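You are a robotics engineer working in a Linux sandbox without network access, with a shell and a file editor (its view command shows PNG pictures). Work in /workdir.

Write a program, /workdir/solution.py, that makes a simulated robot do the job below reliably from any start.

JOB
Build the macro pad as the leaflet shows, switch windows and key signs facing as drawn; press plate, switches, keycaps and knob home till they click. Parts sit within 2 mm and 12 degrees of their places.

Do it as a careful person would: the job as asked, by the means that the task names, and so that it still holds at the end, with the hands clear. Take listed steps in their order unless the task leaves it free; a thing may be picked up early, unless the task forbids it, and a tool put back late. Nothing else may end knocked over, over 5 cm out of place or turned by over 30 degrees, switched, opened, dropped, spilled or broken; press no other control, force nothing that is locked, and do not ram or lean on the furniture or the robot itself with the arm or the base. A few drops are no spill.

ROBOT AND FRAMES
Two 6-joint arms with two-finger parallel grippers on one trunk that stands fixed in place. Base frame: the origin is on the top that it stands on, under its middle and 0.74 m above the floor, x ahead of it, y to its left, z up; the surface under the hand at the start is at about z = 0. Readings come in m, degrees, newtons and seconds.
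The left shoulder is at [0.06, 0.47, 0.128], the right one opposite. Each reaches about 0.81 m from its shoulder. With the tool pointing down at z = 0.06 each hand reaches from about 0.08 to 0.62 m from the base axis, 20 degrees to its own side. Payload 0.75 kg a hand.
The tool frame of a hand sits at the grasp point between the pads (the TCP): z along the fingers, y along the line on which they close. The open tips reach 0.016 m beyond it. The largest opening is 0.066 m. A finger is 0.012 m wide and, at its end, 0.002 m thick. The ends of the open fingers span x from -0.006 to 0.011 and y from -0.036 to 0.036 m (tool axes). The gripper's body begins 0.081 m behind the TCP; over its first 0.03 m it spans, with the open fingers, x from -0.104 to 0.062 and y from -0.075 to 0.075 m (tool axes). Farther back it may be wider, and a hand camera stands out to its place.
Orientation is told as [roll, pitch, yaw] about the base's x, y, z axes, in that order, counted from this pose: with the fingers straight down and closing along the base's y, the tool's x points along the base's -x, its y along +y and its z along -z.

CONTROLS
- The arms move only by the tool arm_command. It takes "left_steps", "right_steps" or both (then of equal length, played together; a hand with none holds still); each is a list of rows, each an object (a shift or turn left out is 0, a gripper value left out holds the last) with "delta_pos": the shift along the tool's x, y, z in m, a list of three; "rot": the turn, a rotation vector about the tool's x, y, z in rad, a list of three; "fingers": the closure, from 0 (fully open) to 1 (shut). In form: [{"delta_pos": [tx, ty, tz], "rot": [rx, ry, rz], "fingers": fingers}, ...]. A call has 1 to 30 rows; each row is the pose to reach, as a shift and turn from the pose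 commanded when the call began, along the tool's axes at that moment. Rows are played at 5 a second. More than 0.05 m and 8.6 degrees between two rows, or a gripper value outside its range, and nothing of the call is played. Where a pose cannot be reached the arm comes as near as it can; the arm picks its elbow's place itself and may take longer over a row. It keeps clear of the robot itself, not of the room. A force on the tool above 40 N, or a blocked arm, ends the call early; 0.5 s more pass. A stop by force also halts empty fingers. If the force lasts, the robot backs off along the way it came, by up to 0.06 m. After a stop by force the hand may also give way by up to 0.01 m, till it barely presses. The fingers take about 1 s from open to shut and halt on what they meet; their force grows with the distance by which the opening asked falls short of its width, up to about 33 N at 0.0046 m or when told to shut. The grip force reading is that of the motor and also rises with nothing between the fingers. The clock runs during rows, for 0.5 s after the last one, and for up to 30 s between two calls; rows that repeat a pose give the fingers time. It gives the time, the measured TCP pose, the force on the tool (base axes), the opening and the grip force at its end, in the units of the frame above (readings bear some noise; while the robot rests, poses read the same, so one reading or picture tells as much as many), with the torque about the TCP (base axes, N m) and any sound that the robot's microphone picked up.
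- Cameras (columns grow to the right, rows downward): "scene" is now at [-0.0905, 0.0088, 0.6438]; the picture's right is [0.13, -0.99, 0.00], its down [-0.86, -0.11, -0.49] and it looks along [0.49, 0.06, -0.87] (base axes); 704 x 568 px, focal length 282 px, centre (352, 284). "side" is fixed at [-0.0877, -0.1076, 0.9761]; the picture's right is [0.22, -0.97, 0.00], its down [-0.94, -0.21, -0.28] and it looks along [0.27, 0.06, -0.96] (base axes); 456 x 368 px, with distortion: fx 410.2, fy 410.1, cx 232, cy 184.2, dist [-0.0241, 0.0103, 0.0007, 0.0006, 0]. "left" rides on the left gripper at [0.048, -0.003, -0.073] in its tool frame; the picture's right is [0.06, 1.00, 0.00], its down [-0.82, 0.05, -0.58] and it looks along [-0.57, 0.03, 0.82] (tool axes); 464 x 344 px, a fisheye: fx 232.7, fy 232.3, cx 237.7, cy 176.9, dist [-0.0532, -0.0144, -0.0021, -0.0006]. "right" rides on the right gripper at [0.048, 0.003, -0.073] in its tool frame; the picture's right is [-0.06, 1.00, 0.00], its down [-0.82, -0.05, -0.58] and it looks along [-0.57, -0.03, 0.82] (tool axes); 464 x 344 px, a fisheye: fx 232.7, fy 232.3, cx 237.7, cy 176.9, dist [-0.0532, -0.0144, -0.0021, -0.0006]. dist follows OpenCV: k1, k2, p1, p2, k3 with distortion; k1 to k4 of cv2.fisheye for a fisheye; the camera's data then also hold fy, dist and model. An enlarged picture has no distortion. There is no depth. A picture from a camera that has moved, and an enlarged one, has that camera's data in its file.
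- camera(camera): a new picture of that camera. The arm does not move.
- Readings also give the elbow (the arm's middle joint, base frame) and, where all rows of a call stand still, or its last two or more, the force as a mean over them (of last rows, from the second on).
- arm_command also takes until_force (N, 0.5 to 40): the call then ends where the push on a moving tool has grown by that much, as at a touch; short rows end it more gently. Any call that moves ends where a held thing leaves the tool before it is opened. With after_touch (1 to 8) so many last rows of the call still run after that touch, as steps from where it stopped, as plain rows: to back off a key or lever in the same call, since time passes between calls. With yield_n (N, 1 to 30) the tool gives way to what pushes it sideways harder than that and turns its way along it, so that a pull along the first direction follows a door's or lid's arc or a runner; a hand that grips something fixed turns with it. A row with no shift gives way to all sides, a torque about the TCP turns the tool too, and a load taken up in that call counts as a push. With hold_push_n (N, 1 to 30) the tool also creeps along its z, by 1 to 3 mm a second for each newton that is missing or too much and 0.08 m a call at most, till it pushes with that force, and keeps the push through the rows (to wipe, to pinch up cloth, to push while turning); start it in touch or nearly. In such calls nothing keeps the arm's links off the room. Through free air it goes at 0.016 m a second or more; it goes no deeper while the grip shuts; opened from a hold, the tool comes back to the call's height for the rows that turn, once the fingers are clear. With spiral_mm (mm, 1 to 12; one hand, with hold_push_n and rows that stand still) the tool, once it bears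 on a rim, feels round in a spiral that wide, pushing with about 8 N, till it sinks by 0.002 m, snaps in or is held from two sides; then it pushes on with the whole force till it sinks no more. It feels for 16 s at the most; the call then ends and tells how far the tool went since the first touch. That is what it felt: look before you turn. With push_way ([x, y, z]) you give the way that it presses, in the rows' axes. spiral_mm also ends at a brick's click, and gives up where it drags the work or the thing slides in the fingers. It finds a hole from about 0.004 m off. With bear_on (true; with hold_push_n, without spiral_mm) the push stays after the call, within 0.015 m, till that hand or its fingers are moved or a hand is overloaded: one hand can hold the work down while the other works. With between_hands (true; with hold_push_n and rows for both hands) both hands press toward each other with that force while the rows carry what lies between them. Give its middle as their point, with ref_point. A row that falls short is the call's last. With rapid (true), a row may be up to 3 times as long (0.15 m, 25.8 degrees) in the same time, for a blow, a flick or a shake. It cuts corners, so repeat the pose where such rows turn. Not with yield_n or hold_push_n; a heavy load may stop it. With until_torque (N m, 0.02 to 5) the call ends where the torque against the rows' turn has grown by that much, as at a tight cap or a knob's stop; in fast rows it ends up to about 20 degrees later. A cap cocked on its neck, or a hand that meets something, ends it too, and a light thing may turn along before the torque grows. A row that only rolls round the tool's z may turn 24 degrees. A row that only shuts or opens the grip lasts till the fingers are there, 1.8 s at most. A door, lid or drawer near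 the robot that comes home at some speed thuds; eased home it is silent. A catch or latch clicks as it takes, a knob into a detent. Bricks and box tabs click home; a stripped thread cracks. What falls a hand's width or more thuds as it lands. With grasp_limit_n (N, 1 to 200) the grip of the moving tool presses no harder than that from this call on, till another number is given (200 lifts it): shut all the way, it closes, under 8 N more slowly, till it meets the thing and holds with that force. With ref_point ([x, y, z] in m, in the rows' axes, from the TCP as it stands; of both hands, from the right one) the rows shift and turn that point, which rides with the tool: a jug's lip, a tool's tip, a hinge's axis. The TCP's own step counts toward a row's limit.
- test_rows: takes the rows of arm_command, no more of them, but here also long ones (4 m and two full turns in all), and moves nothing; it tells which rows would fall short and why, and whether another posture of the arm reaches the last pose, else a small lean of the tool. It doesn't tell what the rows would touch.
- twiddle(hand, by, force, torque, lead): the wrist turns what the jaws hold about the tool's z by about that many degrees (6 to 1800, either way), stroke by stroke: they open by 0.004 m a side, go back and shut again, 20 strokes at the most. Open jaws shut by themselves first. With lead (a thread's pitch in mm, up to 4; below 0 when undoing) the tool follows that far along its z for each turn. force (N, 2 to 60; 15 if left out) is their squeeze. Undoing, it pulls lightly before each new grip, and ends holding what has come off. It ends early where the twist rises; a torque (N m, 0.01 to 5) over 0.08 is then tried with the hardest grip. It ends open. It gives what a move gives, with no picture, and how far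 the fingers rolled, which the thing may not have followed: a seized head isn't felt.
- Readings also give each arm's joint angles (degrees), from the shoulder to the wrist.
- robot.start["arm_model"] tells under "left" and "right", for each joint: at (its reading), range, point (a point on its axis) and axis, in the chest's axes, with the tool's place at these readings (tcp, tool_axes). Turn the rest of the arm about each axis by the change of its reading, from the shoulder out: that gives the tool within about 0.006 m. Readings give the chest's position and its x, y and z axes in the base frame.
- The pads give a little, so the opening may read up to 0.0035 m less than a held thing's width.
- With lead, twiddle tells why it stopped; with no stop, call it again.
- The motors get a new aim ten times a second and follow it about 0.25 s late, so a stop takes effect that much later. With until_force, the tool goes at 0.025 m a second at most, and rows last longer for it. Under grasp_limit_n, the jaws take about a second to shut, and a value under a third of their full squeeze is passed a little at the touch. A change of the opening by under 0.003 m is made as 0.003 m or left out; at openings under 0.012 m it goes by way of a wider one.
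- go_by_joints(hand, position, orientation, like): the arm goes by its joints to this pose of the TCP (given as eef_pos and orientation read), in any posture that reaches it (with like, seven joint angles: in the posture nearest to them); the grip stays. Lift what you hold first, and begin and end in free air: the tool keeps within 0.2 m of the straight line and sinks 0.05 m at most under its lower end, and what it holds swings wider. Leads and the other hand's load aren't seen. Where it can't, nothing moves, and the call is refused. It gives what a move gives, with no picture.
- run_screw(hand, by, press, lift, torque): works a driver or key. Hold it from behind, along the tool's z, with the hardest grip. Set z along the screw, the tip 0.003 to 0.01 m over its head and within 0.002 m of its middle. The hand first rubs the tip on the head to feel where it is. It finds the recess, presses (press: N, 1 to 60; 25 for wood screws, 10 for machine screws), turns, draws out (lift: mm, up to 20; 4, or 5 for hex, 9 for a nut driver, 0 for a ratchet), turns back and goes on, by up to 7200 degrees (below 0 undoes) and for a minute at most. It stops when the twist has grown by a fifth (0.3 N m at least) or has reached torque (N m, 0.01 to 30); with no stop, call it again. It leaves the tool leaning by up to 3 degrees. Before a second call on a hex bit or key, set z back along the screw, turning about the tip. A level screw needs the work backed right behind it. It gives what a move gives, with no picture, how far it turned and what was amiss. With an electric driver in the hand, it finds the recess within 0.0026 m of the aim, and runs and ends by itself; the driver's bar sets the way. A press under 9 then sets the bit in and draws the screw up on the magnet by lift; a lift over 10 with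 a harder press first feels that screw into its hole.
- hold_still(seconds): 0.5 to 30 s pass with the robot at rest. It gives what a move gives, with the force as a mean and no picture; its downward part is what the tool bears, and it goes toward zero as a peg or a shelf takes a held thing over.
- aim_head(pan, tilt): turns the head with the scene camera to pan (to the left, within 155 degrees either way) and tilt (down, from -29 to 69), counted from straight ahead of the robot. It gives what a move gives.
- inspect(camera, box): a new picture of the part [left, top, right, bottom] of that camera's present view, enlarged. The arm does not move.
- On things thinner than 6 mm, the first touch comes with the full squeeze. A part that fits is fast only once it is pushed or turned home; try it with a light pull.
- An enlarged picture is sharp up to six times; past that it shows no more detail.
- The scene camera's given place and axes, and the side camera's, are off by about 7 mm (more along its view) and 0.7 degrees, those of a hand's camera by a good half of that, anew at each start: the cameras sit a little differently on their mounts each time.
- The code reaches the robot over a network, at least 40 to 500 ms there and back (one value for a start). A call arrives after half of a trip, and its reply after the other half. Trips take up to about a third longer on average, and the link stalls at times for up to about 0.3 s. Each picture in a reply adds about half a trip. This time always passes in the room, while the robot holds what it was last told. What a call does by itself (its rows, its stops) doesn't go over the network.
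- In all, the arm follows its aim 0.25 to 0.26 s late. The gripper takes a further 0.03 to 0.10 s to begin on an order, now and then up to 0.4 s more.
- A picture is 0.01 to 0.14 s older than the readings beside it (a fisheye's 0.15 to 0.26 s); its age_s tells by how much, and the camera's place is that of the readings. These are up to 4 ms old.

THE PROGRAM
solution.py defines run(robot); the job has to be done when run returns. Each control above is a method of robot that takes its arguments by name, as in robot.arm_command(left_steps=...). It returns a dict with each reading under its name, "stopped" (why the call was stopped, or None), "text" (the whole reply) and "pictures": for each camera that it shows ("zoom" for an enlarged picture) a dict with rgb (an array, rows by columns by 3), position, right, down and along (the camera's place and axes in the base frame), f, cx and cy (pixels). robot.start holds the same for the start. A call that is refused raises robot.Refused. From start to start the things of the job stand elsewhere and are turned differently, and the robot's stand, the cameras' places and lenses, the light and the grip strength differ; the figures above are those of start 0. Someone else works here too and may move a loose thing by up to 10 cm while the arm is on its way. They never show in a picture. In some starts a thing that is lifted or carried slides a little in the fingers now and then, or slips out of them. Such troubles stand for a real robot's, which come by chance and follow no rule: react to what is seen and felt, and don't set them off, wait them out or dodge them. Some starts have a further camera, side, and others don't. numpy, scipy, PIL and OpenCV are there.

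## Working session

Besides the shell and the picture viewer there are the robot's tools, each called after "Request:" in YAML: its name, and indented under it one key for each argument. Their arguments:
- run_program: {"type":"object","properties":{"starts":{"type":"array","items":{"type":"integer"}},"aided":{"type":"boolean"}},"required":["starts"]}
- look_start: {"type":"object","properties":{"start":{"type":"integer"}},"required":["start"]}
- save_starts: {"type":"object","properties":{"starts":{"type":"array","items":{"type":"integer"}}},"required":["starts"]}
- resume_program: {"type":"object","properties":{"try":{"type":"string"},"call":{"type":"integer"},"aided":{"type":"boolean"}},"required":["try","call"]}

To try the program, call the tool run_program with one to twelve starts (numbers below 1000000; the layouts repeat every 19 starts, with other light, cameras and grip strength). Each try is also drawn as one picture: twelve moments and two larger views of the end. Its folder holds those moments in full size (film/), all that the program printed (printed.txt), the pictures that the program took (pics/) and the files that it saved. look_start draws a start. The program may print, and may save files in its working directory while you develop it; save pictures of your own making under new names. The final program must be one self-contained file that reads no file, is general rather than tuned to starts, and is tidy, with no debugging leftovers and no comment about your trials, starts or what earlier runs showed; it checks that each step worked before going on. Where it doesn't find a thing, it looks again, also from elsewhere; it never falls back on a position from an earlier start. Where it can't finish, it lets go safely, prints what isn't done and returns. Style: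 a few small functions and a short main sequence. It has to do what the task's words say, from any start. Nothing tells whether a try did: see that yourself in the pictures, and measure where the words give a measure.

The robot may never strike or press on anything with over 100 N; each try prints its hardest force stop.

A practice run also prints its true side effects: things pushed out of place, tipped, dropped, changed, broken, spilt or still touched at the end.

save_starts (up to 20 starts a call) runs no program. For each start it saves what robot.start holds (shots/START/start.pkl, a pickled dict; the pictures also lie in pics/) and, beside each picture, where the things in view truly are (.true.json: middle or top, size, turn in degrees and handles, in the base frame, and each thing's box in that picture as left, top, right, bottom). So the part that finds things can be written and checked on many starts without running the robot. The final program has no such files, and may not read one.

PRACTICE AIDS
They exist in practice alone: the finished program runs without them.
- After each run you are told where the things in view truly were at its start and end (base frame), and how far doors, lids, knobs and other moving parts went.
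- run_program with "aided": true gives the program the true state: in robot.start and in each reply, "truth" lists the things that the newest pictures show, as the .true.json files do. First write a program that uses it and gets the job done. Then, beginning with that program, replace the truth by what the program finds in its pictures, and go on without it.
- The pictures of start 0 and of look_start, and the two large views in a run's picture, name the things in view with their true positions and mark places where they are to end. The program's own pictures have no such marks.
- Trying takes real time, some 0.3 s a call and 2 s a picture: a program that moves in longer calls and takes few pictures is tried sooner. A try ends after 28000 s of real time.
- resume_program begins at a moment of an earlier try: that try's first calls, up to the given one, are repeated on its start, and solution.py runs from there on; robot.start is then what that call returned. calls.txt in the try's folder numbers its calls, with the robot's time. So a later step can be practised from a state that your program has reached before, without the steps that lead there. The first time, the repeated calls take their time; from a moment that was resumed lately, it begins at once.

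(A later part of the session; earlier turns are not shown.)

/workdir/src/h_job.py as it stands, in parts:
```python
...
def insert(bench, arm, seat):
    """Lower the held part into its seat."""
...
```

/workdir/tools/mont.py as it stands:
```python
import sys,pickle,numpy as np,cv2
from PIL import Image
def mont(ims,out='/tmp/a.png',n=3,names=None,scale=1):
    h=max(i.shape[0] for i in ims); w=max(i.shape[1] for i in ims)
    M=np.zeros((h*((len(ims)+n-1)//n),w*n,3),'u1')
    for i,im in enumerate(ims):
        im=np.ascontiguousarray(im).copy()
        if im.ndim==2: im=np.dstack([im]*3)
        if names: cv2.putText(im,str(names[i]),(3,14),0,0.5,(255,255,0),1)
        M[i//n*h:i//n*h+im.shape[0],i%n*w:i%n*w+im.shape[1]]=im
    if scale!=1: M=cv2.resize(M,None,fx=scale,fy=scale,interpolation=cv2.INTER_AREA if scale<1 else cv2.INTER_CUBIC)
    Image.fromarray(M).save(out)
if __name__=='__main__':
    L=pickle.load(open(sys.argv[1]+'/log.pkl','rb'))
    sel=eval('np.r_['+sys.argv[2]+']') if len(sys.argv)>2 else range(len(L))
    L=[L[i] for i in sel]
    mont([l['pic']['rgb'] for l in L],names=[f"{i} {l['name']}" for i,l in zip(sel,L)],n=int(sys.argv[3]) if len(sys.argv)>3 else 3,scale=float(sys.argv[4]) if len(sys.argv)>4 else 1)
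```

Request:
run_program:
  starts: [45,46,49,51,55,56,57,59,60,61,63,69]

```text
start 45: the program ran to its end; ended at 2589 s after 1608 calls; force stops 1, the hardest at 43 N; side effects: none; picture: runs/043_start45/film.png
truly, at the start (base frame, m): green circuit board middle [0.205, 0.258, 0.023], turned -33.0 degrees; brass switch plate middle [0.35, 0.245, 0.018], turned -90.0 degrees; red pad switch middle [0.348, -0.019, 0.019], turned 140.0 degrees; red pad switch middle [0.43, -0.122, 0.008], turned 39.0 degrees; red pad switch middle [0.373, 0.079, 0.019], turned -134.0 degrees; red pad switch middle [0.399, -0.276, 0.008], turned -91.0 degrees; blue pad switch middle [0.382, -0.124, 0.018], turned 93.0 degrees; blue pad switch middle [0.433, -0.159, 0.009], turned 28.0 degrees; blue pad switch middle [0.401, -0.035, 0.019], turned -164.0 degrees; blue pad switch middle [0.299, -0.283, 0.008], turned -168.0 degrees; white pad keycap middle [0.052, -0.119, 0.006], turned 24.0 degrees; green pad keycap middle [0.204, -0.156, 0.016], turned -8.0 degrees; teal pad keycap middle [0.194, -0.328, 0.006], turned 47.0 degrees; purple pad keycap middle [0.209, 0.127, 0.016], turned 4.0 degrees; red pad keycap middle [0.244, -0.221, 0.016], turned 162.0 degrees; yellow pad keycap middle [0.198, 0.084, 0.016], turned 79.0 degrees
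truly, at the end (base frame, m): green circuit board middle [0.289, 0.051, 0.033], turned -90.0 degrees; brass switch plate middle [0.289, 0.051, 0.028], turned -90.0 degrees; red pad switch middle [0.28, 0.093, 0.03], turned -90.0 degrees; red pad switch middle [0.28, 0.055, 0.03], turned -90.0 degrees; red pad switch middle [0.28, 0.113, 0.03], turned -90.0 degrees; red pad switch middle [0.28, 0.074, 0.03], turned -90.0 degrees; blue pad switch middle [0.28, -0.011, 0.03], turned -90.0 degrees; blue pad switch middle [0.28, 0.008, 0.03], turned -90.0 degrees; blue pad switch middle [0.299, 0.008, 0.03], turned -90.0 degrees; blue pad switch middle [0.28, 0.027, 0.03], turned -90.0 degrees; white pad keycap middle [0.28, 0.113, 0.041], turned -90.0 degrees; green pad keycap middle [0.28, 0.093, 0.041], turned -90.0 degrees; teal pad keycap middle [0.28, 0.074, 0.041], turned -90.0 degrees; purple pad keycap middle [0.28, 0.055, 0.041], turned -90.0 degrees; red pad keycap middle [0.28, 0.027, 0.041], turned -90.0 degrees; yellow pad keycap middle [0.28, 0.008, 0.041], turned -89.0 degrees
Done 19 calls 1604 cpu 517

start 46: the program ran to its end; ended at 3234 s after 1861 calls; force stops 0; side effects: none; picture: runs/043_start46/film.png
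truly, at the start (base frame, m): green circuit board middle [0.243, 0.217, 0.026], turned 29.0 degrees; brass switch plate middle [0.35, 0.245, 0.018], turned -90.0 degrees; red pad switch middle [0.453, -0.116, 0.007], turned -128.0 degrees; red pad switch middle [0.418, 0.048, 0.019], turned -23.0 degrees; red pad switch middle [0.35, 0.048, 0.019], turned 174.0 degrees; red pad switch middle [0.366, -0.206, 0.018], turned -164.0 degrees; blue pad switch middle [0.453, 0.111, 0.007], turned -132.0 degrees; blue pad switch middle [0.411, -0.019, 0.019], turned -23.0 degrees; blue pad switch middle [0.387, -0.05, 0.018], turned -163.0 degrees; blue pad switch middle [0.311, -0.179, 0.019], turned 173.0 degrees; white pad keycap middle [0.212, 0.11, 0.016], turned -37.0 degrees; green pad keycap middle [0.107, -0.014, 0.006], turned -34.0 degrees; teal pad keycap middle [0.26, -0.238, 0.016], turned 178.0 degrees; purple pad keycap middle [0.132, -0.083, 0.006], turned 83.0 degrees; red pad keycap middle [0.086, -0.204, 0.006], turned 153.0 degrees; yellow pad keycap middle [0.159, 0.036, 0.006], turned -7.0 degrees
truly, at the end (base frame, m): green circuit board middle [0.29, 0.05, 0.033], turned -90.0 degrees; brass switch plate middle [0.29, 0.05, 0.028], turned -90.0 degrees; red pad switch middle [0.281, 0.054, 0.03], turned -90.0 degrees; red pad switch middle [0.281, 0.073, 0.03], turned -90.0 degrees; red pad switch middle [0.281, 0.111, 0.03], turned -90.0 degrees; red pad switch middle [0.281, 0.092, 0.03], turned -90.0 degrees; blue pad switch middle [0.3, 0.007, 0.03], turned -90.0 degrees; blue pad switch middle [0.281, 0.026, 0.03], turned -90.0 degrees; blue pad switch middle [0.281, -0.012, 0.03], turned -90.0 degrees; blue pad switch middle [0.281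, 0.007, 0.03], turned -90.0 degrees; white pad keycap middle [0.281, 0.111, 0.041], turned -90.0 degrees; green pad keycap middle [0.281, 0.092, 0.041], turned -90.0 degrees; teal pad keycap middle [0.281, 0.073, 0.041], turned -90.0 degrees; purple pad keycap middle [0.281, 0.054, 0.041], turned -90.0 degrees; red pad keycap middle [0.281, 0.026, 0.041], turned -91.0 degrees; yellow pad keycap middle [0.281, 0.007, 0.041], turned -90.0 degrees
Done 19 calls 1855 cpu 559

start 49: the program ran to its end; ended at 2352 s after 1605 calls; force stops 1, the hardest at 41 N; side effects: none; picture: runs/043_start49/film.png
truly, at the start (base frame, m): green circuit board middle [0.218, 0.224, 0.027], turned 119.0 degrees; brass switch plate middle [0.3, 0.195, 0.018], turned -90.0 degrees; red pad switch middle [0.31, 0.018, 0.019], turned 130.0 degrees; red pad switch middle [0.369, -0.162, 0.019], turned 176.0 degrees; red pad switch middle [0.359, 0.024, 0.019], turned 92.0 degrees; red pad switch middle [0.266, -0.254, 0.019], turned -49.0 degrees; blue pad switch middle [0.384, 0.162, 0.009], turned -58.0 degrees; blue pad switch middle [0.314, -0.095, 0.019], turned 124.0 degrees; blue pad switch middle [0.278, -0.159, 0.018], turned -120.0 degrees; blue pad switch middle [0.255, -0.194, 0.019], turned -146.0 degrees; white pad keycap middle [-0.001, -0.12, 0.006], turned -38.0 degrees; green pad keycap middle [0.057, -0.067, 0.006], turned -106.0 degrees; teal pad keycap middle [0.247, -0.314, 0.006], turned -153.0 degrees; purple pad keycap middle [0.114, 0.045, 0.006], turned -29.0 degrees; red pad keycap middle [0.191, -0.257, 0.016], turned -174.0 degrees; yellow pad keycap middle [0.147, 0.07, 0.016], turned -150.0 degrees
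truly, at the end (base frame, m): green circuit board middle [0.239, 0.0, 0.033], turned -90.0 degrees; brass switch plate middle [0.24, 0.0, 0.028], turned -90.0 degrees; red pad switch middle [0.23, 0.004, 0.03], turned -90.0 degrees; red pad switch middle [0.23, 0.061, 0.03], turned -89.0 degrees; red pad switch middle [0.23, 0.023, 0.03], turned -90.0 degrees; red pad switch middle [0.23, 0.042, 0.03], turned -90.0 degrees; blue pad switch middle [0.23, -0.062, 0.03], turned -90.0 degrees; blue pad switch middle [0.23, -0.024, 0.03], turned -90.0 degrees; blue pad switch middle [0.249, -0.043, 0.03], turned -90.0 degrees; blue pad switch middle [0.23, -0.043, 0.03], turned -90.0 degrees; white pad keycap middle [0.23, 0.061, 0.041], turned -89.0 degrees; green pad keycap middle [0.23, 0.042, 0.041], turned -90.0 degrees; teal pad keycap middle [0.23, 0.023, 0.041], turned -90.0 degrees; purple pad keycap middle [0.23, 0.004, 0.041], turned -90.0 degrees; red pad keycap middle [0.23, -0.024, 0.041], turned -90.0 degrees; yellow pad keycap middle [0.23, -0.043, 0.041], turned -90.0 degrees
Done 19 calls 1601 cpu 571

start 51: the program ran to its end; ended at 1912 s after 1310 calls; force stops 0; side effects: none; picture: runs/043_start51/film.png
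truly, at the start (base frame, m): green circuit board middle [0.158, 0.268, 0.023], turned 158.0 degrees; brass switch plate middle [0.3, 0.195, 0.018], turned -90.0 degrees; red pad switch middle [0.331, -0.179, 0.019], turned -46.0 degrees; red pad switch middle [0.34, -0.09, 0.019], turned -159.0 degrees; red pad switch middle [0.361, -0.025, 0.019], turned 155.0 degrees; red pad switch middle [0.329, -0.283, 0.019], turned 163.0 degrees; blue pad switch middle [0.327, -0.006, 0.019], turned 151.0 degrees; blue pad switch middle [0.298, -0.102, 0.019], turned -15.0 degrees; blue pad switch middle [0.274, -0.155, 0.017], turned -144.0 degrees; blue pad switch middle [0.275, -0.258, 0.019], turned -168.0 degrees; white pad keycap middle [0.175, -0.018, 0.016], turned 83.0 degrees; green pad keycap middle [0.237, -0.216, 0.016], turned -96.0 degrees; teal pad keycap middle [0.096, -0.345, 0.006], turned 173.0 degrees; purple pad keycap middle [0.146, 0.117, 0.016], turned 42.0 degrees; red pad keycap middle [0.201, -0.329, 0.006], turned 84.0 degrees; yellow pad keycap middle [0.148, -0.072, 0.016], turned -9.0 degrees
truly, at the end (base frame, m): green circuit board middle [0.239, 0.001, 0.033], turned -90.0 degrees; brass switch plate middle [0.24, 0.0, 0.028], turned -90.0 degrees; red pad switch middle [0.23, 0.005, 0.03], turned -90.0 degrees; red pad switch middle [0.23, 0.024, 0.03], turned -90.0 degrees; red pad switch middle [0.23, 0.043, 0.03], turned -90.0 degrees; red pad switch middle [0.23, 0.062, 0.03], turned -90.0 degrees; blue pad switch middle [0.23, -0.024, 0.03], turned -90.0 degrees; blue pad switch middle [0.249, -0.043, 0.03], turned -90.0 degrees; blue pad switch middle [0.23, -0.062, 0.03], turned -89.0 degrees; blue pad switch middle [0.23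, -0.043, 0.03], turned -90.0 degrees; white pad keycap middle [0.23, 0.062, 0.041], turned -90.0 degrees; green pad keycap middle [0.23, 0.043, 0.041], turned -90.0 degrees; teal pad keycap middle [0.23, 0.024, 0.041], turned -90.0 degrees; purple pad keycap middle [0.23, 0.005, 0.041], turned -90.0 degrees; red pad keycap middle [0.23, -0.024, 0.041], turned -90.0 degrees; yellow pad keycap middle [0.23, -0.043, 0.041], turned -89.0 degrees
Done 19 calls 1307 cpu 579

start 55: the program ran to its end; ended at 1987 s after 1376 calls; force stops 1, the hardest at 44 N; side effects: none; picture: runs/043_start55/film.png
truly, at the start (base frame, m): green circuit board middle [0.089, 0.223, 0.021], turned 177.0 degrees; brass switch plate middle [0.25, 0.245, 0.018], turned -90.0 degrees; red pad switch middle [0.314, -0.029, 0.019], turned 171.0 degrees; red pad switch middle [0.228, -0.152, 0.019], turned -167.0 degrees; red pad switch middle [0.269, -0.055, 0.018], turned 132.0 degrees; red pad switch middle [0.293, -0.175, 0.024], turned 91.0 degrees; blue pad switch middle [0.332, 0.034, 0.009], turned 75.0 degrees; blue pad switch middle [0.249, -0.122, 0.021], turned -90.0 degrees; blue pad switch middle [0.335, 0.108, 0.009], turned 24.0 degrees; blue pad switch middle [0.248, -0.249, 0.008], turned 180.0 degrees; white pad keycap middle [0.118, 0.02, 0.016], turned -134.0 degrees; green pad keycap middle [0.09, -0.042, 0.016], turned -143.0 degrees; teal pad keycap middle [0.072, -0.26, 0.006], turned 15.0 degrees; purple pad keycap middle [0.193, 0.206, 0.016], turned -26.0 degrees; red pad keycap middle [0.12, -0.296, 0.006], turned 137.0 degrees; yellow pad keycap middle [0.102, 0.091, 0.016], turned 39.0 degrees
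truly, at the end (base frame, m): green circuit board middle [0.189, 0.051, 0.033], turned -90.0 degrees; brass switch plate middle [0.19, 0.05, 0.028], turned -90.0 degrees; red pad switch middle [0.18, 0.112, 0.03], turned -90.0 degrees; red pad switch middle [0.18, 0.093, 0.03], turned -90.0 degrees; red pad switch middle [0.18, 0.074, 0.03], turned -90.0 degrees; red pad switch middle [0.18, 0.055, 0.03], turned -90.0 degrees; blue pad switch middle [0.18, 0.026, 0.03], turned -90.0 degrees; blue pad switch middle [0.18, -0.012, 0.03], turned -90.0 degrees; blue pad switch middle [0.199, 0.007, 0.03], turned -90.0 degrees; blue pad switch middle [0.18, 0.007, 0.03], turned -90.0 degrees; white pad keycap middle [0.18, 0.112, 0.041], turned -90.0 degrees; green pad keycap middle [0.18, 0.093, 0.041], turned -90.0 degrees; teal pad keycap middle [0.18, 0.074, 0.041], turned -91.0 degrees; purple pad keycap middle [0.18, 0.055, 0.041], turned -90.0 degrees; red pad keycap middle [0.18, 0.026, 0.041], turned -91.0 degrees; yellow pad keycap middle [0.18, 0.007, 0.041], turned -90.0 degrees
Done 19 calls 1374 cpu 525

start 56: the program ran to its end; ended at 2133 s after 1485 calls; force stops 0; side effects: none; picture: runs/043_start56/film.png
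truly, at the start (base frame, m): green circuit board middle [0.226, 0.229, 0.025], turned -14.0 degrees; brass switch plate middle [0.35, 0.245, 0.018], turned -90.0 degrees; red pad switch middle [0.433, -0.043, 0.009], turned -60.0 degrees; red pad switch middle [0.44, -0.135, 0.009], turned 100.0 degrees; red pad switch middle [0.374, -0.078, 0.018], turned 173.0 degrees; red pad switch middle [0.432, -0.24, 0.008], turned 0.0 degrees; blue pad switch middle [0.368, 0.025, 0.019], turned -106.0 degrees; blue pad switch middle [0.343, -0.048, 0.018], turned -88.0 degrees; blue pad switch middle [0.415, 0.04, 0.019], turned -114.0 degrees; blue pad switch middle [0.327, -0.239, 0.019], turned 139.0 degrees; white pad keycap middle [0.272, -0.166, 0.016], turned -67.0 degrees; green pad keycap middle [0.116, -0.04, 0.006], turned -101.0 degrees; teal pad keycap middle [0.051, -0.208, 0.006], turned 100.0 degrees; purple pad keycap middle [0.228, 0.017, 0.016], turned 10.0 degrees; red pad keycap middle [0.202, -0.311, 0.006], turned -113.0 degrees; yellow pad keycap middle [0.201, -0.134, 0.016], turned 146.0 degrees
truly, at the end (base frame, m): green circuit board middle [0.29, 0.05, 0.033], turned -90.0 degrees; brass switch plate middle [0.29, 0.05, 0.028], turned -90.0 degrees; red pad switch middle [0.28, 0.092, 0.03], turned -90.0 degrees; red pad switch middle [0.28, 0.073, 0.03], turned -89.0 degrees; red pad switch middle [0.28, 0.054, 0.03], turned -90.0 degrees; red pad switch middle [0.28, 0.112, 0.03], turned -90.0 degrees; blue pad switch middle [0.28, 0.026, 0.03], turned -90.0 degrees; blue pad switch middle [0.299, 0.007, 0.03], turned -90.0 degrees; blue pad switch middle [0.28, -0.012, 0.03], turned -90.0 degrees; blue pad switch middle [0.28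, 0.007, 0.03], turned -90.0 degrees; white pad keycap middle [0.28, 0.112, 0.041], turned -90.0 degrees; green pad keycap middle [0.28, 0.092, 0.041], turned -90.0 degrees; teal pad keycap middle [0.28, 0.073, 0.041], turned -91.0 degrees; purple pad keycap middle [0.28, 0.054, 0.041], turned -90.0 degrees; red pad keycap middle [0.28, 0.026, 0.041], turned -89.0 degrees; yellow pad keycap middle [0.28, 0.007, 0.041], turned -90.0 degrees
Done 19 calls 1483 cpu 433

start 57: the program ran to its end; ended at 2558 s after 1730 calls; force stops 0; side effects: none; picture: runs/043_start57/film.png
truly, at the start (base frame, m): green circuit board middle [0.156, 0.258, 0.023], turned 112.0 degrees; brass switch plate middle [0.3, 0.195, 0.018], turned -90.0 degrees; red pad switch middle [0.388, 0.081, 0.007], turned 179.0 degrees; red pad switch middle [0.304, -0.082, 0.019], turned -60.0 degrees; red pad switch middle [0.329, -0.151, 0.018], turned -150.0 degrees; red pad switch middle [0.386, -0.21, 0.008], turned 122.0 degrees; blue pad switch middle [0.362, -0.088, 0.019], turned 176.0 degrees; blue pad switch middle [0.28, -0.199, 0.018], turned 88.0 degrees; blue pad switch middle [0.362, -0.201, 0.019], turned -164.0 degrees; blue pad switch middle [0.299, -0.26, 0.021], turned -90.0 degrees; white pad keycap middle [0.226, -0.226, 0.016], turned -61.0 degrees; green pad keycap middle [0.073, -0.126, 0.006], turned -41.0 degrees; teal pad keycap middle [0.235, -0.331, 0.006], turned -178.0 degrees; purple pad keycap middle [0.106, -0.231, 0.006], turned -118.0 degrees; red pad keycap middle [0.199, -0.332, 0.006], turned -97.0 degrees; yellow pad keycap middle [0.118, -0.025, 0.006], turned -68.0 degrees
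truly, at the end (base frame, m): green circuit board middle [0.24, 0.001, 0.033], turned -90.0 degrees; brass switch plate middle [0.24, 0.0, 0.028], turned -90.0 degrees; red pad switch middle [0.23, 0.024, 0.03], turned -90.0 degrees; red pad switch middle [0.23, 0.062, 0.03], turned -90.0 degrees; red pad switch middle [0.23, 0.043, 0.03], turned -90.0 degrees; red pad switch middle [0.23, 0.005, 0.03], turned -90.0 degrees; blue pad switch middle [0.231, -0.024, 0.03], turned -90.0 degrees; blue pad switch middle [0.231, -0.043, 0.03], turned -89.0 degrees; blue pad switch middle [0.25, -0.042, 0.03], turned -90.0 degrees; blue pad switch middle [0.231, -0.062, 0.03], turned -90.0 degrees; white pad keycap middle [0.23, 0.062, 0.041], turned -90.0 degrees; green pad keycap middle [0.23, 0.043, 0.041], turned -90.0 degrees; teal pad keycap middle [0.23, 0.024, 0.041], turned -88.0 degrees; purple pad keycap middle [0.23, 0.005, 0.041], turned -90.0 degrees; red pad keycap middle [0.231, -0.024, 0.041], turned -90.0 degrees; yellow pad keycap middle [0.231, -0.043, 0.041], turned -89.0 degrees
Done 19 calls 1728 cpu 681

start 59: the program ran to its end; ended at 2380 s after 1517 calls; force stops 2, the hardest at 40 N; side effects: none; picture: runs/043_start59/film.png
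truly, at the start (base frame, m): green circuit board middle [0.178, 0.259, 0.021], turned -19.0 degrees; brass switch plate middle [0.3, 0.245, 0.018], turned -90.0 degrees; red pad switch middle [0.38, -0.129, 0.007], turned 3.0 degrees; red pad switch middle [0.385, 0.094, 0.009], turned -67.0 degrees; red pad switch middle [0.315, -0.131, 0.019], turned -15.0 degrees; red pad switch middle [0.289, -0.263, 0.008], turned -4.0 degrees; blue pad switch middle [0.343, 0.142, 0.019], turned 77.0 degrees; blue pad switch middle [0.387, -0.145, 0.008], turned 93.0 degrees; blue pad switch middle [0.356, 0.053, 0.019], turned 79.0 degrees; blue pad switch middle [0.417, -0.205, 0.007], turned 45.0 degrees; white pad keycap middle [0.042, -0.083, 0.006], turned -83.0 degrees; green pad keycap middle [0.143, -0.143, 0.016], turned 158.0 degrees; teal pad keycap middle [0.22, -0.294, 0.006], turned 84.0 degrees; purple pad keycap middle [0.179, 0.022, 0.016], turned -100.0 degrees; red pad keycap middle [0.108, -0.239, 0.006], turned -170.0 degrees; yellow pad keycap middle [0.063, -0.143, 0.006], turned 59.0 degrees
truly, at the end (base frame, m): green circuit board middle [0.239, 0.051, 0.033], turned -90.0 degrees; brass switch plate middle [0.24, 0.05, 0.028], turned -90.0 degrees; red pad switch middle [0.23, 0.055, 0.03], turned -89.0 degrees; red pad switch middle [0.23, 0.112, 0.03], turned -90.0 degrees; red pad switch middle [0.23, 0.093, 0.03], turned -90.0 degrees; red pad switch middle [0.23, 0.074, 0.03], turned -90.0 degrees; blue pad switch middle [0.23, 0.026, 0.03], turned -90.0 degrees; blue pad switch middle [0.23, -0.012, 0.03], turned -90.0 degrees; blue pad switch middle [0.23, 0.007, 0.03], turned -90.0 degrees; blue pad switch middle [0.249, 0.007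, 0.03], turned -90.0 degrees; white pad keycap middle [0.23, 0.112, 0.041], turned -90.0 degrees; green pad keycap middle [0.23, 0.093, 0.041], turned -90.0 degrees; teal pad keycap middle [0.23, 0.074, 0.041], turned -90.0 degrees; purple pad keycap middle [0.23, 0.055, 0.041], turned -90.0 degrees; red pad keycap middle [0.23, 0.026, 0.041], turned -90.0 degrees; yellow pad keycap middle [0.23, 0.007, 0.041], turned -90.0 degrees
Done 19 calls 1515 cpu 489

start 60: the program ran to its end; ended at 2845 s after 1551 calls; force stops 0; side effects: none; picture: runs/043_start60/film.png
truly, at the start (base frame, m): green circuit board middle [0.145, 0.184, 0.021], turned -174.0 degrees; brass switch plate middle [0.3, 0.195, 0.018], turned -90.0 degrees; red pad switch middle [0.383, 0.008, 0.009], turned 61.0 degrees; red pad switch middle [0.364, -0.111, 0.019], turned -164.0 degrees; red pad switch middle [0.417, -0.157, 0.008], turned 151.0 degrees; red pad switch middle [0.38, -0.292, 0.009], turned 179.0 degrees; blue pad switch middle [0.316, -0.13, 0.019], turned -90.0 degrees; blue pad switch middle [0.331, 0.036, 0.019], turned 50.0 degrees; blue pad switch middle [0.316, -0.039, 0.019], turned 141.0 degrees; blue pad switch middle [0.268, -0.235, 0.019], turned 2.0 degrees; white pad keycap middle [0.145, -0.162, 0.016], turned -19.0 degrees; green pad keycap middle [0.225, -0.185, 0.016], turned -153.0 degrees; teal pad keycap middle [0.107, -0.267, 0.006], turned -90.0 degrees; purple pad keycap middle [0.109, -0.115, 0.006], turned -135.0 degrees; red pad keycap middle [0.224, -0.258, 0.016], turned 144.0 degrees; yellow pad keycap middle [-0.005, -0.074, 0.006], turned 40.0 degrees
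truly, at the end (base frame, m): green circuit board middle [0.239, 0.0, 0.033], turned -90.0 degrees; brass switch plate middle [0.24, -0.001, 0.028], turned -90.0 degrees; red pad switch middle [0.23, 0.042, 0.03], turned -90.0 degrees; red pad switch middle [0.23, 0.061, 0.03], turned -90.0 degrees; red pad switch middle [0.23, 0.023, 0.03], turned -90.0 degrees; red pad switch middle [0.23, 0.004, 0.03], turned -90.0 degrees; blue pad switch middle [0.249, -0.043, 0.03], turned -90.0 degrees; blue pad switch middle [0.23, -0.043, 0.03], turned -90.0 degrees; blue pad switch middle [0.23, -0.024, 0.03], turned -90.0 degrees; blue pad switch middle [0.23, -0.063, 0.03], turned -90.0 degrees; white pad keycap middle [0.23, 0.061, 0.041], turned -90.0 degrees; green pad keycap middle [0.23, 0.042, 0.041], turned -90.0 degrees; teal pad keycap middle [0.23, 0.023, 0.041], turned -89.0 degrees; purple pad keycap middle [0.23, 0.004, 0.041], turned -90.0 degrees; red pad keycap middle [0.23, -0.024, 0.041], turned -90.0 degrees; yellow pad keycap middle [-0.049, -0.116, 0.008], turned -160.0 degrees
Not done: the yellow cap could not be fitted. Still to be fitted: yellow cap, orange cap, pink cap, knob
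Not done: the hands are not clear: stopped (right hand): the arm was blocked (hand on the robot's body); the commanded pose is now the measured one
Ended 15 calls 1546 cpu 709

start 61: the program ran to its end; ended at 3712 s after 2245 calls; force stops 2, the hardest at 42 N; side effects: none; picture: runs/043_start61/film.png
truly, at the start (base frame, m): green circuit board middle [0.184, 0.246, 0.021], turned 13.0 degrees; brass switch plate middle [0.35, 0.295, 0.018], turned -90.0 degrees; red pad switch middle [0.374, 0.008, 0.019], turned -147.0 degrees; red pad switch middle [0.323, -0.04, 0.018], turned 109.0 degrees; red pad switch middle [0.367, 0.139, 0.019], turned 57.0 degrees; red pad switch middle [0.374, -0.151, 0.017], turned 99.0 degrees; blue pad switch middle [0.437, 0.021, 0.009], turned -147.0 degrees; blue pad switch middle [0.436, -0.047, 0.008], turned 156.0 degrees; blue pad switch middle [0.454, -0.05, 0.007], turned -22.0 degrees; blue pad switch middle [0.367, -0.127, 0.017], turned 92.0 degrees; white pad keycap middle [0.161, -0.132, 0.006], turned -170.0 degrees; green pad keycap middle [0.241, -0.119, 0.016], turned 98.0 degrees; teal pad keycap middle [0.291, -0.176, 0.016], turned 41.0 degrees; purple pad keycap middle [0.291, -0.137, 0.016], turned 143.0 degrees; red pad keycap middle [0.199, -0.238, 0.006], turned 160.0 degrees; yellow pad keycap middle [0.129, 0.028, 0.006], turned -89.0 degrees
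truly, at the end (base frame, m): green circuit board middle [0.289, 0.101, 0.033], turned -90.0 degrees; brass switch plate middle [0.289, 0.101, 0.028], turned -90.0 degrees; red pad switch middle [0.28, 0.144, 0.03], turned -90.0 degrees; red pad switch middle [0.28, 0.124, 0.03], turned -90.0 degrees; red pad switch middle [0.28, 0.163, 0.03], turned -90.0 degrees; red pad switch middle [0.28, 0.105, 0.03], turned -90.0 degrees; blue pad switch middle [0.28, 0.077, 0.03], turned -90.0 degrees; blue pad switch middle [0.28, 0.058, 0.03], turned -90.0 degrees; blue pad switch middle [0.299, 0.058, 0.03], turned -90.0 degrees; blue pad switch middle [0.28, 0.039, 0.03], turned -90.0 degrees; white pad keycap middle [0.28, 0.163, 0.041], turned -91.0 degrees; green pad keycap middle [0.28, 0.144, 0.041], turned -91.0 degrees; teal pad keycap middle [0.28, 0.124, 0.041], turned -90.0 degrees; purple pad keycap middle [0.28, 0.105, 0.041], turned -90.0 degrees; red pad keycap middle [0.28, 0.077, 0.041], turned -90.0 degrees; yellow pad keycap middle [0.28, 0.058, 0.041], turned -90.0 degrees
Done 19 calls 2240 cpu 1057

start 63: the program ran to its end; ended at 2768 s after 1848 calls; force stops 1, the hardest at 40 N; side effects: none; picture: runs/043_start63/film.png
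truly, at the start (base frame, m): green circuit board middle [0.257, 0.332, 0.028], turned 22.0 degrees; brass switch plate middle [0.35, 0.295, 0.018], turned -90.0 degrees; red pad switch middle [0.329, -0.03, 0.019], turned -108.0 degrees; red pad switch middle [0.431, 0.114, 0.008], turned -82.0 degrees; red pad switch middle [0.393, -0.116, 0.021], turned -90.0 degrees; red pad switch middle [0.456, -0.144, 0.008], turned -113.0 degrees; blue pad switch middle [0.356, 0.032, 0.019], turned 47.0 degrees; blue pad switch middle [0.349, -0.072, 0.021], turned -90.0 degrees; blue pad switch middle [0.396, -0.003, 0.019], turned -72.0 degrees; blue pad switch middle [0.305, -0.111, 0.019], turned 123.0 degrees; white pad keycap middle [0.115, -0.141, 0.006], turned 136.0 degrees; green pad keycap middle [0.24, -0.061, 0.016], turned -1.0 degrees; teal pad keycap middle [0.172, -0.221, 0.006], turned 174.0 degrees; purple pad keycap middle [0.212, 0.048, 0.016], turned -92.0 degrees; red pad keycap middle [0.267, -0.219, 0.006], turned 180.0 degrees; yellow pad keycap middle [0.209, 0.17, 0.016], turned 6.0 degrees
truly, at the end (base frame, m): green circuit board middle [0.29, 0.101, 0.033], turned -90.0 degrees; brass switch plate middle [0.29, 0.1, 0.028], turned -90.0 degrees; red pad switch middle [0.281, 0.162, 0.03], turned -90.0 degrees; red pad switch middle [0.28, 0.105, 0.03], turned -90.0 degrees; red pad switch middle [0.281, 0.143, 0.03], turned -91.0 degrees; red pad switch middle [0.281, 0.124, 0.03], turned -90.0 degrees; blue pad switch middle [0.28, 0.077, 0.03], turned -90.0 degrees; blue pad switch middle [0.299, 0.058, 0.03], turned -90.0 degrees; blue pad switch middle [0.28, 0.039, 0.03], turned -90.0 degrees; blue pad switch middle [0.28,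 0.058, 0.03], turned -90.0 degrees; white pad keycap middle [0.281, 0.162, 0.041], turned -90.0 degrees; green pad keycap middle [0.281, 0.143, 0.041], turned -91.0 degrees; teal pad keycap middle [0.281, 0.124, 0.041], turned -91.0 degrees; purple pad keycap middle [0.28, 0.105, 0.041], turned -89.0 degrees; red pad keycap middle [0.28, 0.077, 0.041], turned -89.0 degrees; yellow pad keycap middle [0.28, 0.058, 0.041], turned -90.0 degrees
Done 19 calls 1844 cpu 796

start 69: the program ran to its end; ended at 2093 s after 1301 calls; force stops 0; side effects: none; picture: runs/043_start69/film.png
truly, at the start (base frame, m): green circuit board middle [0.202, 0.242, 0.021], turned 116.0 degrees; brass switch plate middle [0.35, 0.195, 0.018], turned -90.0 degrees; red pad switch middle [0.438, 0.092, 0.007], turned 3.0 degrees; red pad switch middle [0.417, -0.055, 0.019], turned -17.0 degrees; red pad switch middle [0.349, 0.037, 0.019], turned -155.0 degrees; red pad switch middle [0.455, -0.287, 0.007], turned -178.0 degrees; blue pad switch middle [0.357, -0.064, 0.019], turned 139.0 degrees; blue pad switch middle [0.344, -0.03, 0.019], turned -114.0 degrees; blue pad switch middle [0.435, 0.034, 0.009], turned -173.0 degrees; blue pad switch middle [0.361, -0.285, 0.019], turned -33.0 degrees; white pad keycap middle [0.228, -0.124, 0.016], turned 88.0 degrees; green pad keycap middle [0.214, -0.029, 0.016], turned -61.0 degrees; teal pad keycap middle [0.142, -0.325, 0.006], turned -120.0 degrees; purple pad keycap middle [0.203, 0.131, 0.016], turned -44.0 degrees; red pad keycap middle [0.183, -0.277, 0.012], turned -42.0 degrees; yellow pad keycap middle [0.192, -0.196, 0.016], turned 122.0 degrees
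truly, at the end (base frame, m): green circuit board middle [0.289, -0.001, 0.033], turned -90.0 degrees; brass switch plate middle [0.289, 0.0, 0.028], turned -90.0 degrees; red pad switch middle [0.28, 0.024, 0.03], turned -90.0 degrees; red pad switch middle [0.28, 0.062, 0.03], turned -90.0 degrees; red pad switch middle [0.28, 0.004, 0.03], turned -90.0 degrees; red pad switch middle [0.28, 0.043, 0.03], turned -90.0 degrees; blue pad switch middle [0.28, -0.024, 0.03], turned -90.0 degrees; blue pad switch middle [0.299, -0.043, 0.03], turned -90.0 degrees; blue pad switch middle [0.28, -0.062, 0.03], turned -90.0 degrees; blue pad switch middle [0.28, -0.043, 0.03], turned -90.0 degrees; white pad keycap middle [0.28, 0.062, 0.041], turned -90.0 degrees; green pad keycap middle [0.28, 0.043, 0.041], turned -90.0 degrees; teal pad keycap middle [0.28, 0.024, 0.041], turned -89.0 degrees; purple pad keycap middle [0.28, 0.004, 0.041], turned -89.0 degrees; red pad keycap middle [0.28, -0.024, 0.041], turned -90.0 degrees; yellow pad keycap middle [0.28, -0.043, 0.041], turned -90.0 degrees
Done 19 calls 1297 cpu 458
```

```bash
cd /workdir; python3 tools/sum.py 43 14; python3 - <<'EOF'
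import sys,glob,cv2
sys.path.insert(0,'/workdir/tools')
from mont import mont
fs=sorted(glob.glob('/workdir/runs/043_*/end.png'))
mont([cv2.imread(f)[...,::-1] for f in fs],n=3,scale=.75,names=[f.split('/')[-2] for f in fs])
EOF
```

```text
45 ['Done 19 calls 1604 cpu 517'] {'survey': 1, 'scan': 39, 'set': 12, 'spiral': 5, 'blocked': 2}
      8:the hand does not get there@645
      8:the hand does not get there@675
      8:it is not where it was seen@750
      9:something is in the fingers' way@852
      9:REFUSED@916 REFUSED 916 go_by_joints it found no way there;
      11:it is too far off for this hand to press@1088
      12:it is too far off for this hand to press@1154
      12:it is too far off for this hand to press@1163
      12:it is too far off for this hand to press@1167
      16:REFUSED@1370 REFUSED 1370 go_by_joints it found no way there
      17:something is in the fingers' way@1454
      17:STOP@1472 the force on the tool passed its limit at 43 N (th
      17:stopped (right hand): the force on the tool passed its limit@1465
      ... 13
46 ['Done 19 calls 1855 cpu 559'] {'survey': 3, 'scan': 48, 'set': 15, 'spiral': 3, 'blocked': 1}
      2:it is not where it was seen@186
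      4:REFUSED@475 REFUSED 475 go_by_joints it found no way there;
      6:it has shifted in the fingers@720
      6:REFUSED@724 REFUSED 724 go_by_joints it found no way there;
      8:something is in the fingers' way@904
      8:REFUSED@932 REFUSED 932 go_by_joints it found no way there;
      9:REFUSED@1041 REFUSED 1041 go_by_joints it found no way there
      12:it is too far off for this hand to press@1268
49 ['Done 19 calls 1601 cpu 571'] {'survey': 4, 'scan': 50, 'spiral': 4, 'set': 6, 'blocked': 1}
      9:REFUSED@583 REFUSED 583 go_by_joints it found no way there;
      11:REFUSED@738 REFUSED 738 go_by_joints it found no way there;
      11:STOP@738 the held thing left the tool
      11:stopped (left hand): the held thing left the tool; the comma@735
      11:it is not where it was seen@758
      11:something is in the fingers' way@891
      12:STOP@1048 the force on the tool passed its limit at 41 N (th
      12:it has not clicked@1048
      18:it is not where it was seen@1446
      ... 9
51 ['Done 19 calls 1307 cpu 579'] {'survey': 3, 'scan': 44, 'spiral': 3, 'set': 2}
      12:REFUSED@869 REFUSED 869 go_by_joints it found no way there;
      12:STOP@893 the held thing left the tool
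55 ['Done 19 calls 1374 cpu 525'] {'survey': 4, 'scan': 34, 'spiral': 5, 'set': 5}
      15:STOP@1185 the force on the tool passed its limit at 44 N (th
56 ['Done 19 calls 1483 cpu 433'] {'survey': 2, 'scan': 31, 'spiral': 4, 'set': 5, 'blocked': 2}
      2:it is too far off for this hand to press@204
      3:it is too far off for this hand to press@304
      4:it is too far off for this hand to press@373
      10:the hand does not get there@831
      12:it is too far off for this hand to press@1027
      18:something is in the fingers' way@1353
      18:something is in the fingers' way@1376
      18:it is not where it was seen@1394
      18:it is not where it was seen@1413
      ... 9
57 ['Done 19 calls 1728 cpu 681'] {'survey': 5, 'scan': 40, 'spiral': 5, 'set': 11}
      4:STOP@397 the held thing left the tool
      4:stopped (left hand): the held thing left the tool; the comma@396
      10:the fingers do not hold it@1061
59 ['Done 19 calls 1515 cpu 489'] {'survey': 1, 'scan': 33, 'spiral': 4, 'set': 7, 'blocked': 5}
      5:something is in the fingers' way@399
      5:something is in the fingers' way@430
      5:something is in the fingers' way@451
      5:something is in the fingers' way@478
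      5:the hand does not get there@499
      5:something is in the fingers' way@564
      10:STOP@970 the force on the tool passed its limit at 40 N (th
      10:stopped (right hand): the force on the tool passed its limit@962
      11:it is too far off for this hand to press@1103
      13:STOP@1229 the force on the tool passed its limit at 40 N (th
      ... 10
60 ['Not done: the yellow cap could not be fitted. Still to be fitted: yellow cap, orange cap, pink cap, knob', "Not done: the hands are not clear: stopped (right hand): the arm was blocked (hand on the robot's body); the commanded pose is now the measured one", 'Ended 15 calls 1546 cpu 709'] {'survey': 4, 'scan': 72, 'spiral': 10, 'set': 4}
      6:it does not go in@607
      15:REFUSED@1480 REFUSED 1480 go_by_joints it found no way there
      15:STOP@1481 the held thing left the tool
      15:stopped (right hand): the held thing left the tool; the comm@1478
      15:STOP@1515 the arm was blocked (hand on the robot's body)
      15:stopped (right hand): the arm was blocked (hand on the robot@1512
      15:STOP@1518 the arm was blocked (hand on the robot's body)
      15:stopped (right hand): the arm was blocked (hand on the robot@1512
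      15:STOP@1520 the arm was blocked (hand on the robot's body)
      15:stopped (right hand): the arm was blocked (hand on the robot@1512
      15:STOP@1522 the arm was blocked (hand on the robot's body)
      15:stopped (right hand): the arm was blocked (hand on the robot@1512
      15:REFUSED@1524 REFUSED 1524 go_by_joints it found no way there
      15:STOP@1524 the arm was blocked (hand on the robot's body)
      ... 29
61 ['Done 19 calls 2240 cpu 1057'] {'survey': 5, 'scan': 106, 'spiral': 5, 'set': 15, 'blocked': 1}
      5:it is not where it was seen@397
      6:the hand does not get there@546
      6:something is in the fingers' way@590
      8:it is not where it was seen@722
      8:REFUSED@889 REFUSED 889 go_by_joints it found no way there;
      9:REFUSED@988 REFUSED 988 go_by_joints it found no way there;
      10:REFUSED@1132 REFUSED 1132 go_by_joints it found no way there
      10:it is not where it was seen@1485
      12:it is too far off for this hand to press@1716
      12:STOP@1742 the force on the tool passed its limit at 41 N (th
      12:it has not clicked@1743
      14:it is too far off for this hand to press@1956
      14:STOP@1975 the force on the tool passed its limit at 42 N (th
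      14:it has not clicked@1975
      ... 14
63 ['Done 19 calls 1844 cpu 796'] {'survey': 2, 'scan': 85, 'set': 6, 'blocked': 1, 'spiral': 4}
      3:something is in the fingers' way@260
      12:STOP@1291 the force on the tool passed its limit at 40 N (th
      12:the fingers do not close on it@1291
      12:it is too far off for this hand to press@1351
      14:it is too far off for this hand to press@1499
      18:REFUSED@1704 REFUSED 1704 go_by_joints it found no way there
      18:REFUSED@1705 REFUSED 1705 go_by_joints it found no way there
69 ['Done 19 calls 1297 cpu 458'] {'survey': 3, 'scan': 28, 'spiral': 5, 'set': 3, 'blocked': 1}
      4:the hand does not get there@422
      5:REFUSED@524 REFUSED 524 go_by_joints it found no way there;
      5:REFUSED@524 REFUSED 524 go_by_joints it found no way there;
      8:something is in the fingers' way@683
again board 12 [0.74 0.75 0.82 0.86 0.88]
again cap 112 [0.25 0.38 0.76 0.86 0.93]
again knob 22 [0.19 0.23 0.45 0.54 0.55]
again plate 12 [0.73 0.75 0.8  0.82 0.83]
again switch 192 [0.1  0.36 0.66 0.91 0.98]
again white 25 [0.16 0.34 0.62 0.76 0.8 ]
click cap {'pad': 1, 'press14': 9, 'press21': 46, 'press28': 2, 'press36': 1, 'push': 16, 'reach': 1, 'spiral': 5}
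click knob {'press21': 9, 'press28': 1, 'push': 1}
click plate {'press21': 9, 'press28': 3}
click switch {'press14': 33, 'push': 37, 'reach': 3, 'spiral': 14, 'touch': 9}
click white {'press14': 2, 'press21': 8, 'spiral': 2}
held board 24 [0.63 0.63 0.81 0.86 0.87]
held cap 185 [0.46 0.65 0.74 0.84 0.89]
held knob 24 [0.56 0.57 0.6  0.66 0.68]
held plate 24 [0.73 0.77 0.84 0.9  0.91]
held switch 255 [0.46 0.64 0.75 0.86 0.9 ]
held white 30 [0.62 0.62 0.68 0.78 0.88]
off board 12 [0.4  0.68 1.35 1.92 2.2 ]
off cap 98 [ 0.2  0.3  0.6  1.2 12.5]
off knob 11 [0.4  0.55 1.   1.8  2.3 ]
off plate 12 [0.6  0.66 1.1  1.74 1.8 ]
off switch 99 [0.2  0.2  0.5  0.91 1.1 ]
off white 12 [0.5 0.5 0.8 1.4 1.4]
pad board 24 [0.72 0.72 0.8  0.86 0.87]
pad cap 181 [0.67 0.7  0.79 0.84 0.88]
pad knob 22 [0.67 0.68 0.8  0.82 0.83]
pad plate 24 [0.65 0.69 0.76 0.83 0.83]
pad switch 199 [0.6  0.69 0.76 0.82 0.85]
pad white 26 [0.7  0.7  0.76 0.83 0.83]
seated board 12 [0.71 0.73 0.82 0.85 0.86]
seated cap 98 [0.3  0.68 0.86 0.92 0.93]
seated knob 11 [0.59 0.6  0.66 0.72 0.75]
seated plate 12 [0.75 0.76 0.86 0.92 0.93]
seated switch 99 [0.61 0.63 0.77 0.91 0.94]
seated white 12 [0.64 0.72 0.88 0.9  0.91]
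settle 700 [ 1.  1.  1.  9. 12.]
```

View /tmp/a.png

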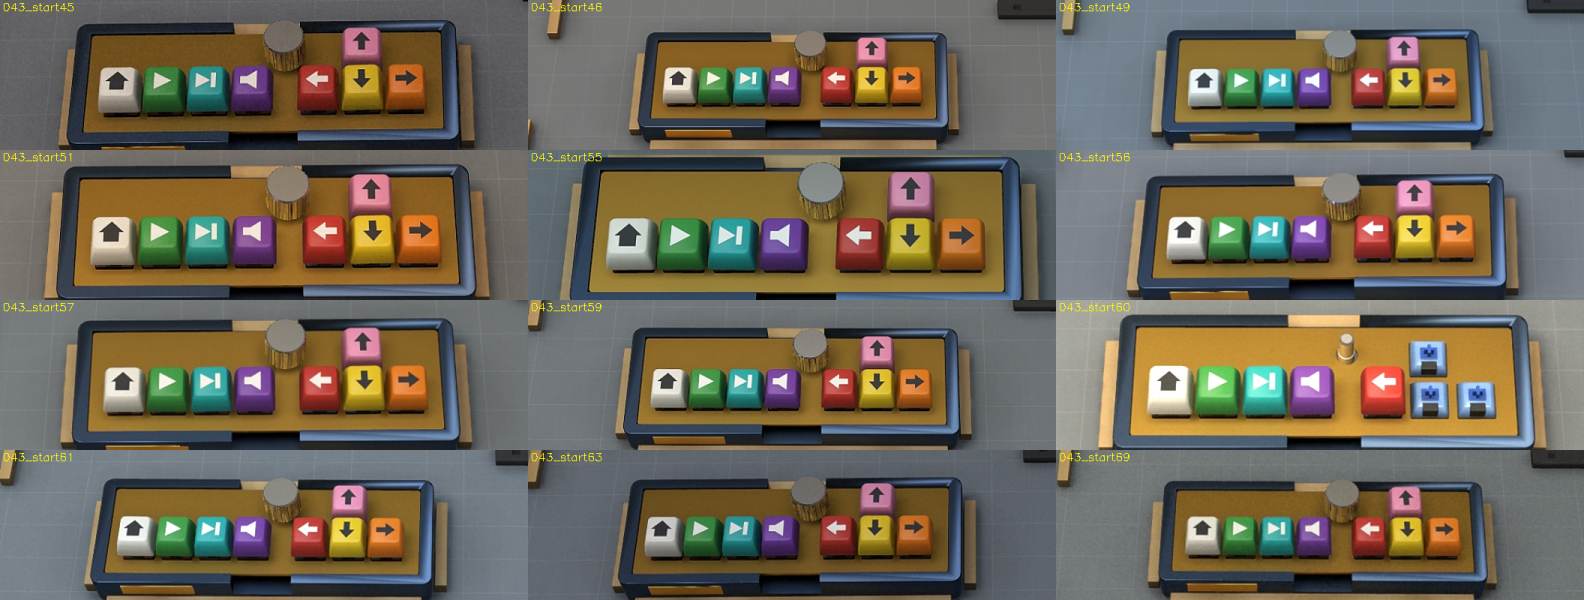

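```bash
cd /workdir; sed -n '/=== step 15 yellow cap attempt 0/,$p' runs/043_start60/log.txt | cut -c1-200 | head -70; awk '$1>=1468 && $1<=1530' runs/043_start60/calls.txt | cut -c1-220
```

```text
=== step 15 yellow cap attempt 0 call 1084
survey orange cap 0.76 [-36. -97.]; orange cap 0.66 [  74. -245.]; pink cap 0.58 [  9. -78.]; knob 0.36 [257.  94.]; knob 0.36 [154. 213.]; knob 0.33 [275. -98.]; knob 0.32 [-277.  -97.]; knob 0.30 [-
    1105 right scan [257.  94.  -5.]
    1111 right scan [154. 213. -20.]
    1118 right scan [275. -98. -10.]
    1128 left scan [-277.  -97.  -10.] knob 0.34 [-279.  -89.  -10.] t90;
    1134 left scan [-252.  -88.  -10.]
    1139 left scan [-147.  -48.   -4.]
    1149 right scan [ 77.  96. -10.] knob 0.41 [ 75. 101. -12.] t0;
    1158 left scan [-245.   42.   -4.] knob 0.34 [-270.    6.  -10.] t90;
    1163 left scan [-221.  -98.  -10.]
    1169 left scan [-246.   64.   -4.]
    1173 left scan [-140.   42.   -4.]
    1177 left scan [-227.  -44.  -10.]
    1182 left scan [-142.   63.   -4.] knob 0.36 [-171.   30.  -10.] t90;
    1191 right scan [263. 114.  -5.]
    1200 left scan [-238.  -30.   -4.]
    1209 right scan [279.  96. -10.]
    1216 right scan [ 77. 112. -10.] knob 0.61 [ 75. 101. -12.] t0;
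    1225 left scan [-279.  112.  -10.]
    1232 left scan [-194. -251.  -20.]
    1238 left scan [0. 0. 6.]
    1242 left scan [-70.   0.   6.]
    1246 left scan [  0. -70. -14.] orange cap 0.80 [-37. -97. -14.] t1; pink cap 0.56 [  9. -79. -13.] t3;
    1252 left scan [  0.  70. -14.]
    1261 right scan [70.  0.  6.]
    1270 left scan [-70. -70. -14.] orange cap 0.84 [-36. -97. -14.] t1;
    1276 left scan [-70.  70. -14.] knob 0.36 [-49.  47. -10.] t90;
    1282 left scan [ 70. -70. -14.]
    1292 right scan [ 70.  70. -14.]
    1301 left scan [-140.    0.  -14.]
    1307 left scan [   0. -140.  -24.]
    1314 left scan [  0. 140. -24.]
    1323 right scan [140.   0. -14.]
    1332 left scan [-140.  -70.  -14.]
    1338 left scan [-140.   70.   -7.]
    1344 left scan [ -70. -140.  -24.]
    1351 left scan [-70. 140. -24.]
    1358 left scan [  70. -140.  -24.]
    1368 right scan [ 70. 140. -24.] knob 0.54 [ 76. 101. -12.] t0;
    1374 right scan [140. -70. -14.]
    1380 right scan [140.  70. -14.]
    1390 left scan [-140. -140.  -24.]
    1397 left scan [-140.  140.  -24.]
    1407 right scan [ 140. -140.  -24.]
    1414 right scan [140. 140. -24.]
    1423 left scan [-210.    0.  -14.]
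    1432 right scan [210.   0. -14.]
    1441 left scan [-210.  -70.  -14.] knob 0.39 [-222.  -93.  -10.] t90;
    1447 left scan [-210.   70.  -14.]
    1454 left scan [ -70. -210.  -24.]
    1464 right scan [  70. -210.  -24.] yellow cap 0.83 [  73. -245.  -24.] t1;
    1464 grip 159 right rough lean 24 in part 24
    1472 again [-0.12  0.22  2.14 -1.23 -1.43  0.08] 0.88 t1
    1472 grip 149 right rough lean 24 in part 24
      settled 1 [ 0.17  0.19  0.01  0.   -0.01  0.28]
    miss [-1.42 -0.15  1.19] [ 1.3 -3.7  1.4]
    1478 set down [ -0.    80.   -19.46   0.    -0.    45.  ] tilt 0
   REFUSED 1480 go_by_joints it found no way there; nothing moved [ 0.15 -0.08  0.12] [ -1.79  25.27 -90.82]
   STOP 1481 go_by_joints stopped (right hand): the held thing left the tool
yellow cap: stopped (right hand): the held thing left the tool; the commanded pose is now the measured one
=== step 15 yellow cap attempt 1 call 1481
    1492 left scan [  76. -126.  -24.]
survey orange cap 0.76 [-36. -97.]; yellow cap 0.64 [ 115. -289.]; pink cap 0.58 [  9. -78.]; knob 0.36 [154. 213.]; knob 0.34 [-276.  -97.]; knob 0.33 [275. -98.]; knob 0.30 [-244.  -98.]; knob 0.30 
    1512 right scan [ 115. -289.  -21.] yellow cap 0.86 [ 114. -289.  -21.] t105;
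    1512 grip 221 right  lean 9 in part 114
   STOP 1515 go_by_joints stopped (right hand): the arm was blocked (hand on the robot's body)
yellow cap: stopped (right hand): the arm was blocked (hand on the robot's body); the commanded pose is now the measured one
=== step 15 yellow cap attempt 2 call 1516
   STOP 1518 go_by_joints stopped (right hand): the arm was blocked (hand on the robot's body)
1468 2612.1 s go_by_joints
1469 2617.1 s go_by_joints
1470 2618.4 s go_by_joints
1471 2619.7 s hold_still
1472 2620.0 s inspect
1473 2622.2 s go_by_joints
1474 2623.3 s go_by_joints
1475 2624.7 s arm_command
1476 2625.7 s go_by_joints
1477 2627.1 s arm_command
1478 2628.2 s go_by_joints
1479 2634.3 s go_by_joints
1480 2637.7 s go_by_joints
1481 2640.1 s go_by_joints
1482 2641.2 s arm_command
1483 2642.3 s go_by_joints
1484 2643.4 s go_by_joints
1485 2645.8 s go_by_joints
1486 2647.0 s go_by_joints
1487 2649.1 s go_by_joints
1488 2651.4 s go_by_joints
1489 2652.5 s go_by_joints
1490 2653.7 s go_by_joints
1491 2655.0 s hold_still
1492 2655.2 s inspect
1493 2661.1 s go_by_joints
1494 2662.3 s go_by_joints
1495 2664.8 s go_by_joints
1496 2665.2 s inspect
1497 2665.6 s inspect
1498 2666.1 s inspect
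1499 2666.5 s inspect
1500 2666.9 s inspect
1501 2667.3 s inspect
1502 2667.8 s inspect
1503 2668.2 s inspect
1504 2668.7 s inspect
1505 2692.4 s arm_command
1506 2693.5 s go_by_joints
1507 2696.2 s go_by_joints
1508 2697.8 s go_by_joints
1509 2703.0 s go_by_joints
1510 2704.1 s go_by_joints
1511 2705.5 s hold_still
1512 2705.8 s inspect
1513 2712.3 s arm_command
1514 2713.4 s go_by_joints
1515 2716.6 s go_by_joints
1516 2723.1 s arm_command
1517 2724.8 s arm_command
1518 2728.1 s go_by_joints
1519 2734.3 s arm_command
1520 2737.7 s go_by_joints
1521 2743.9 s arm_command
1522 2747.3 s go_by_joints
1523 2753.5 s arm_command
1524 2757.0 s go_by_joints
1525 2763.2 s arm_command
1526 2766.6 s go_by_joints
1527 2772.8 s arm_command
1528 2776.1 s go_by_joints
1529 2782.4 s arm_command
1530 2783.8 s go_by_joints
```

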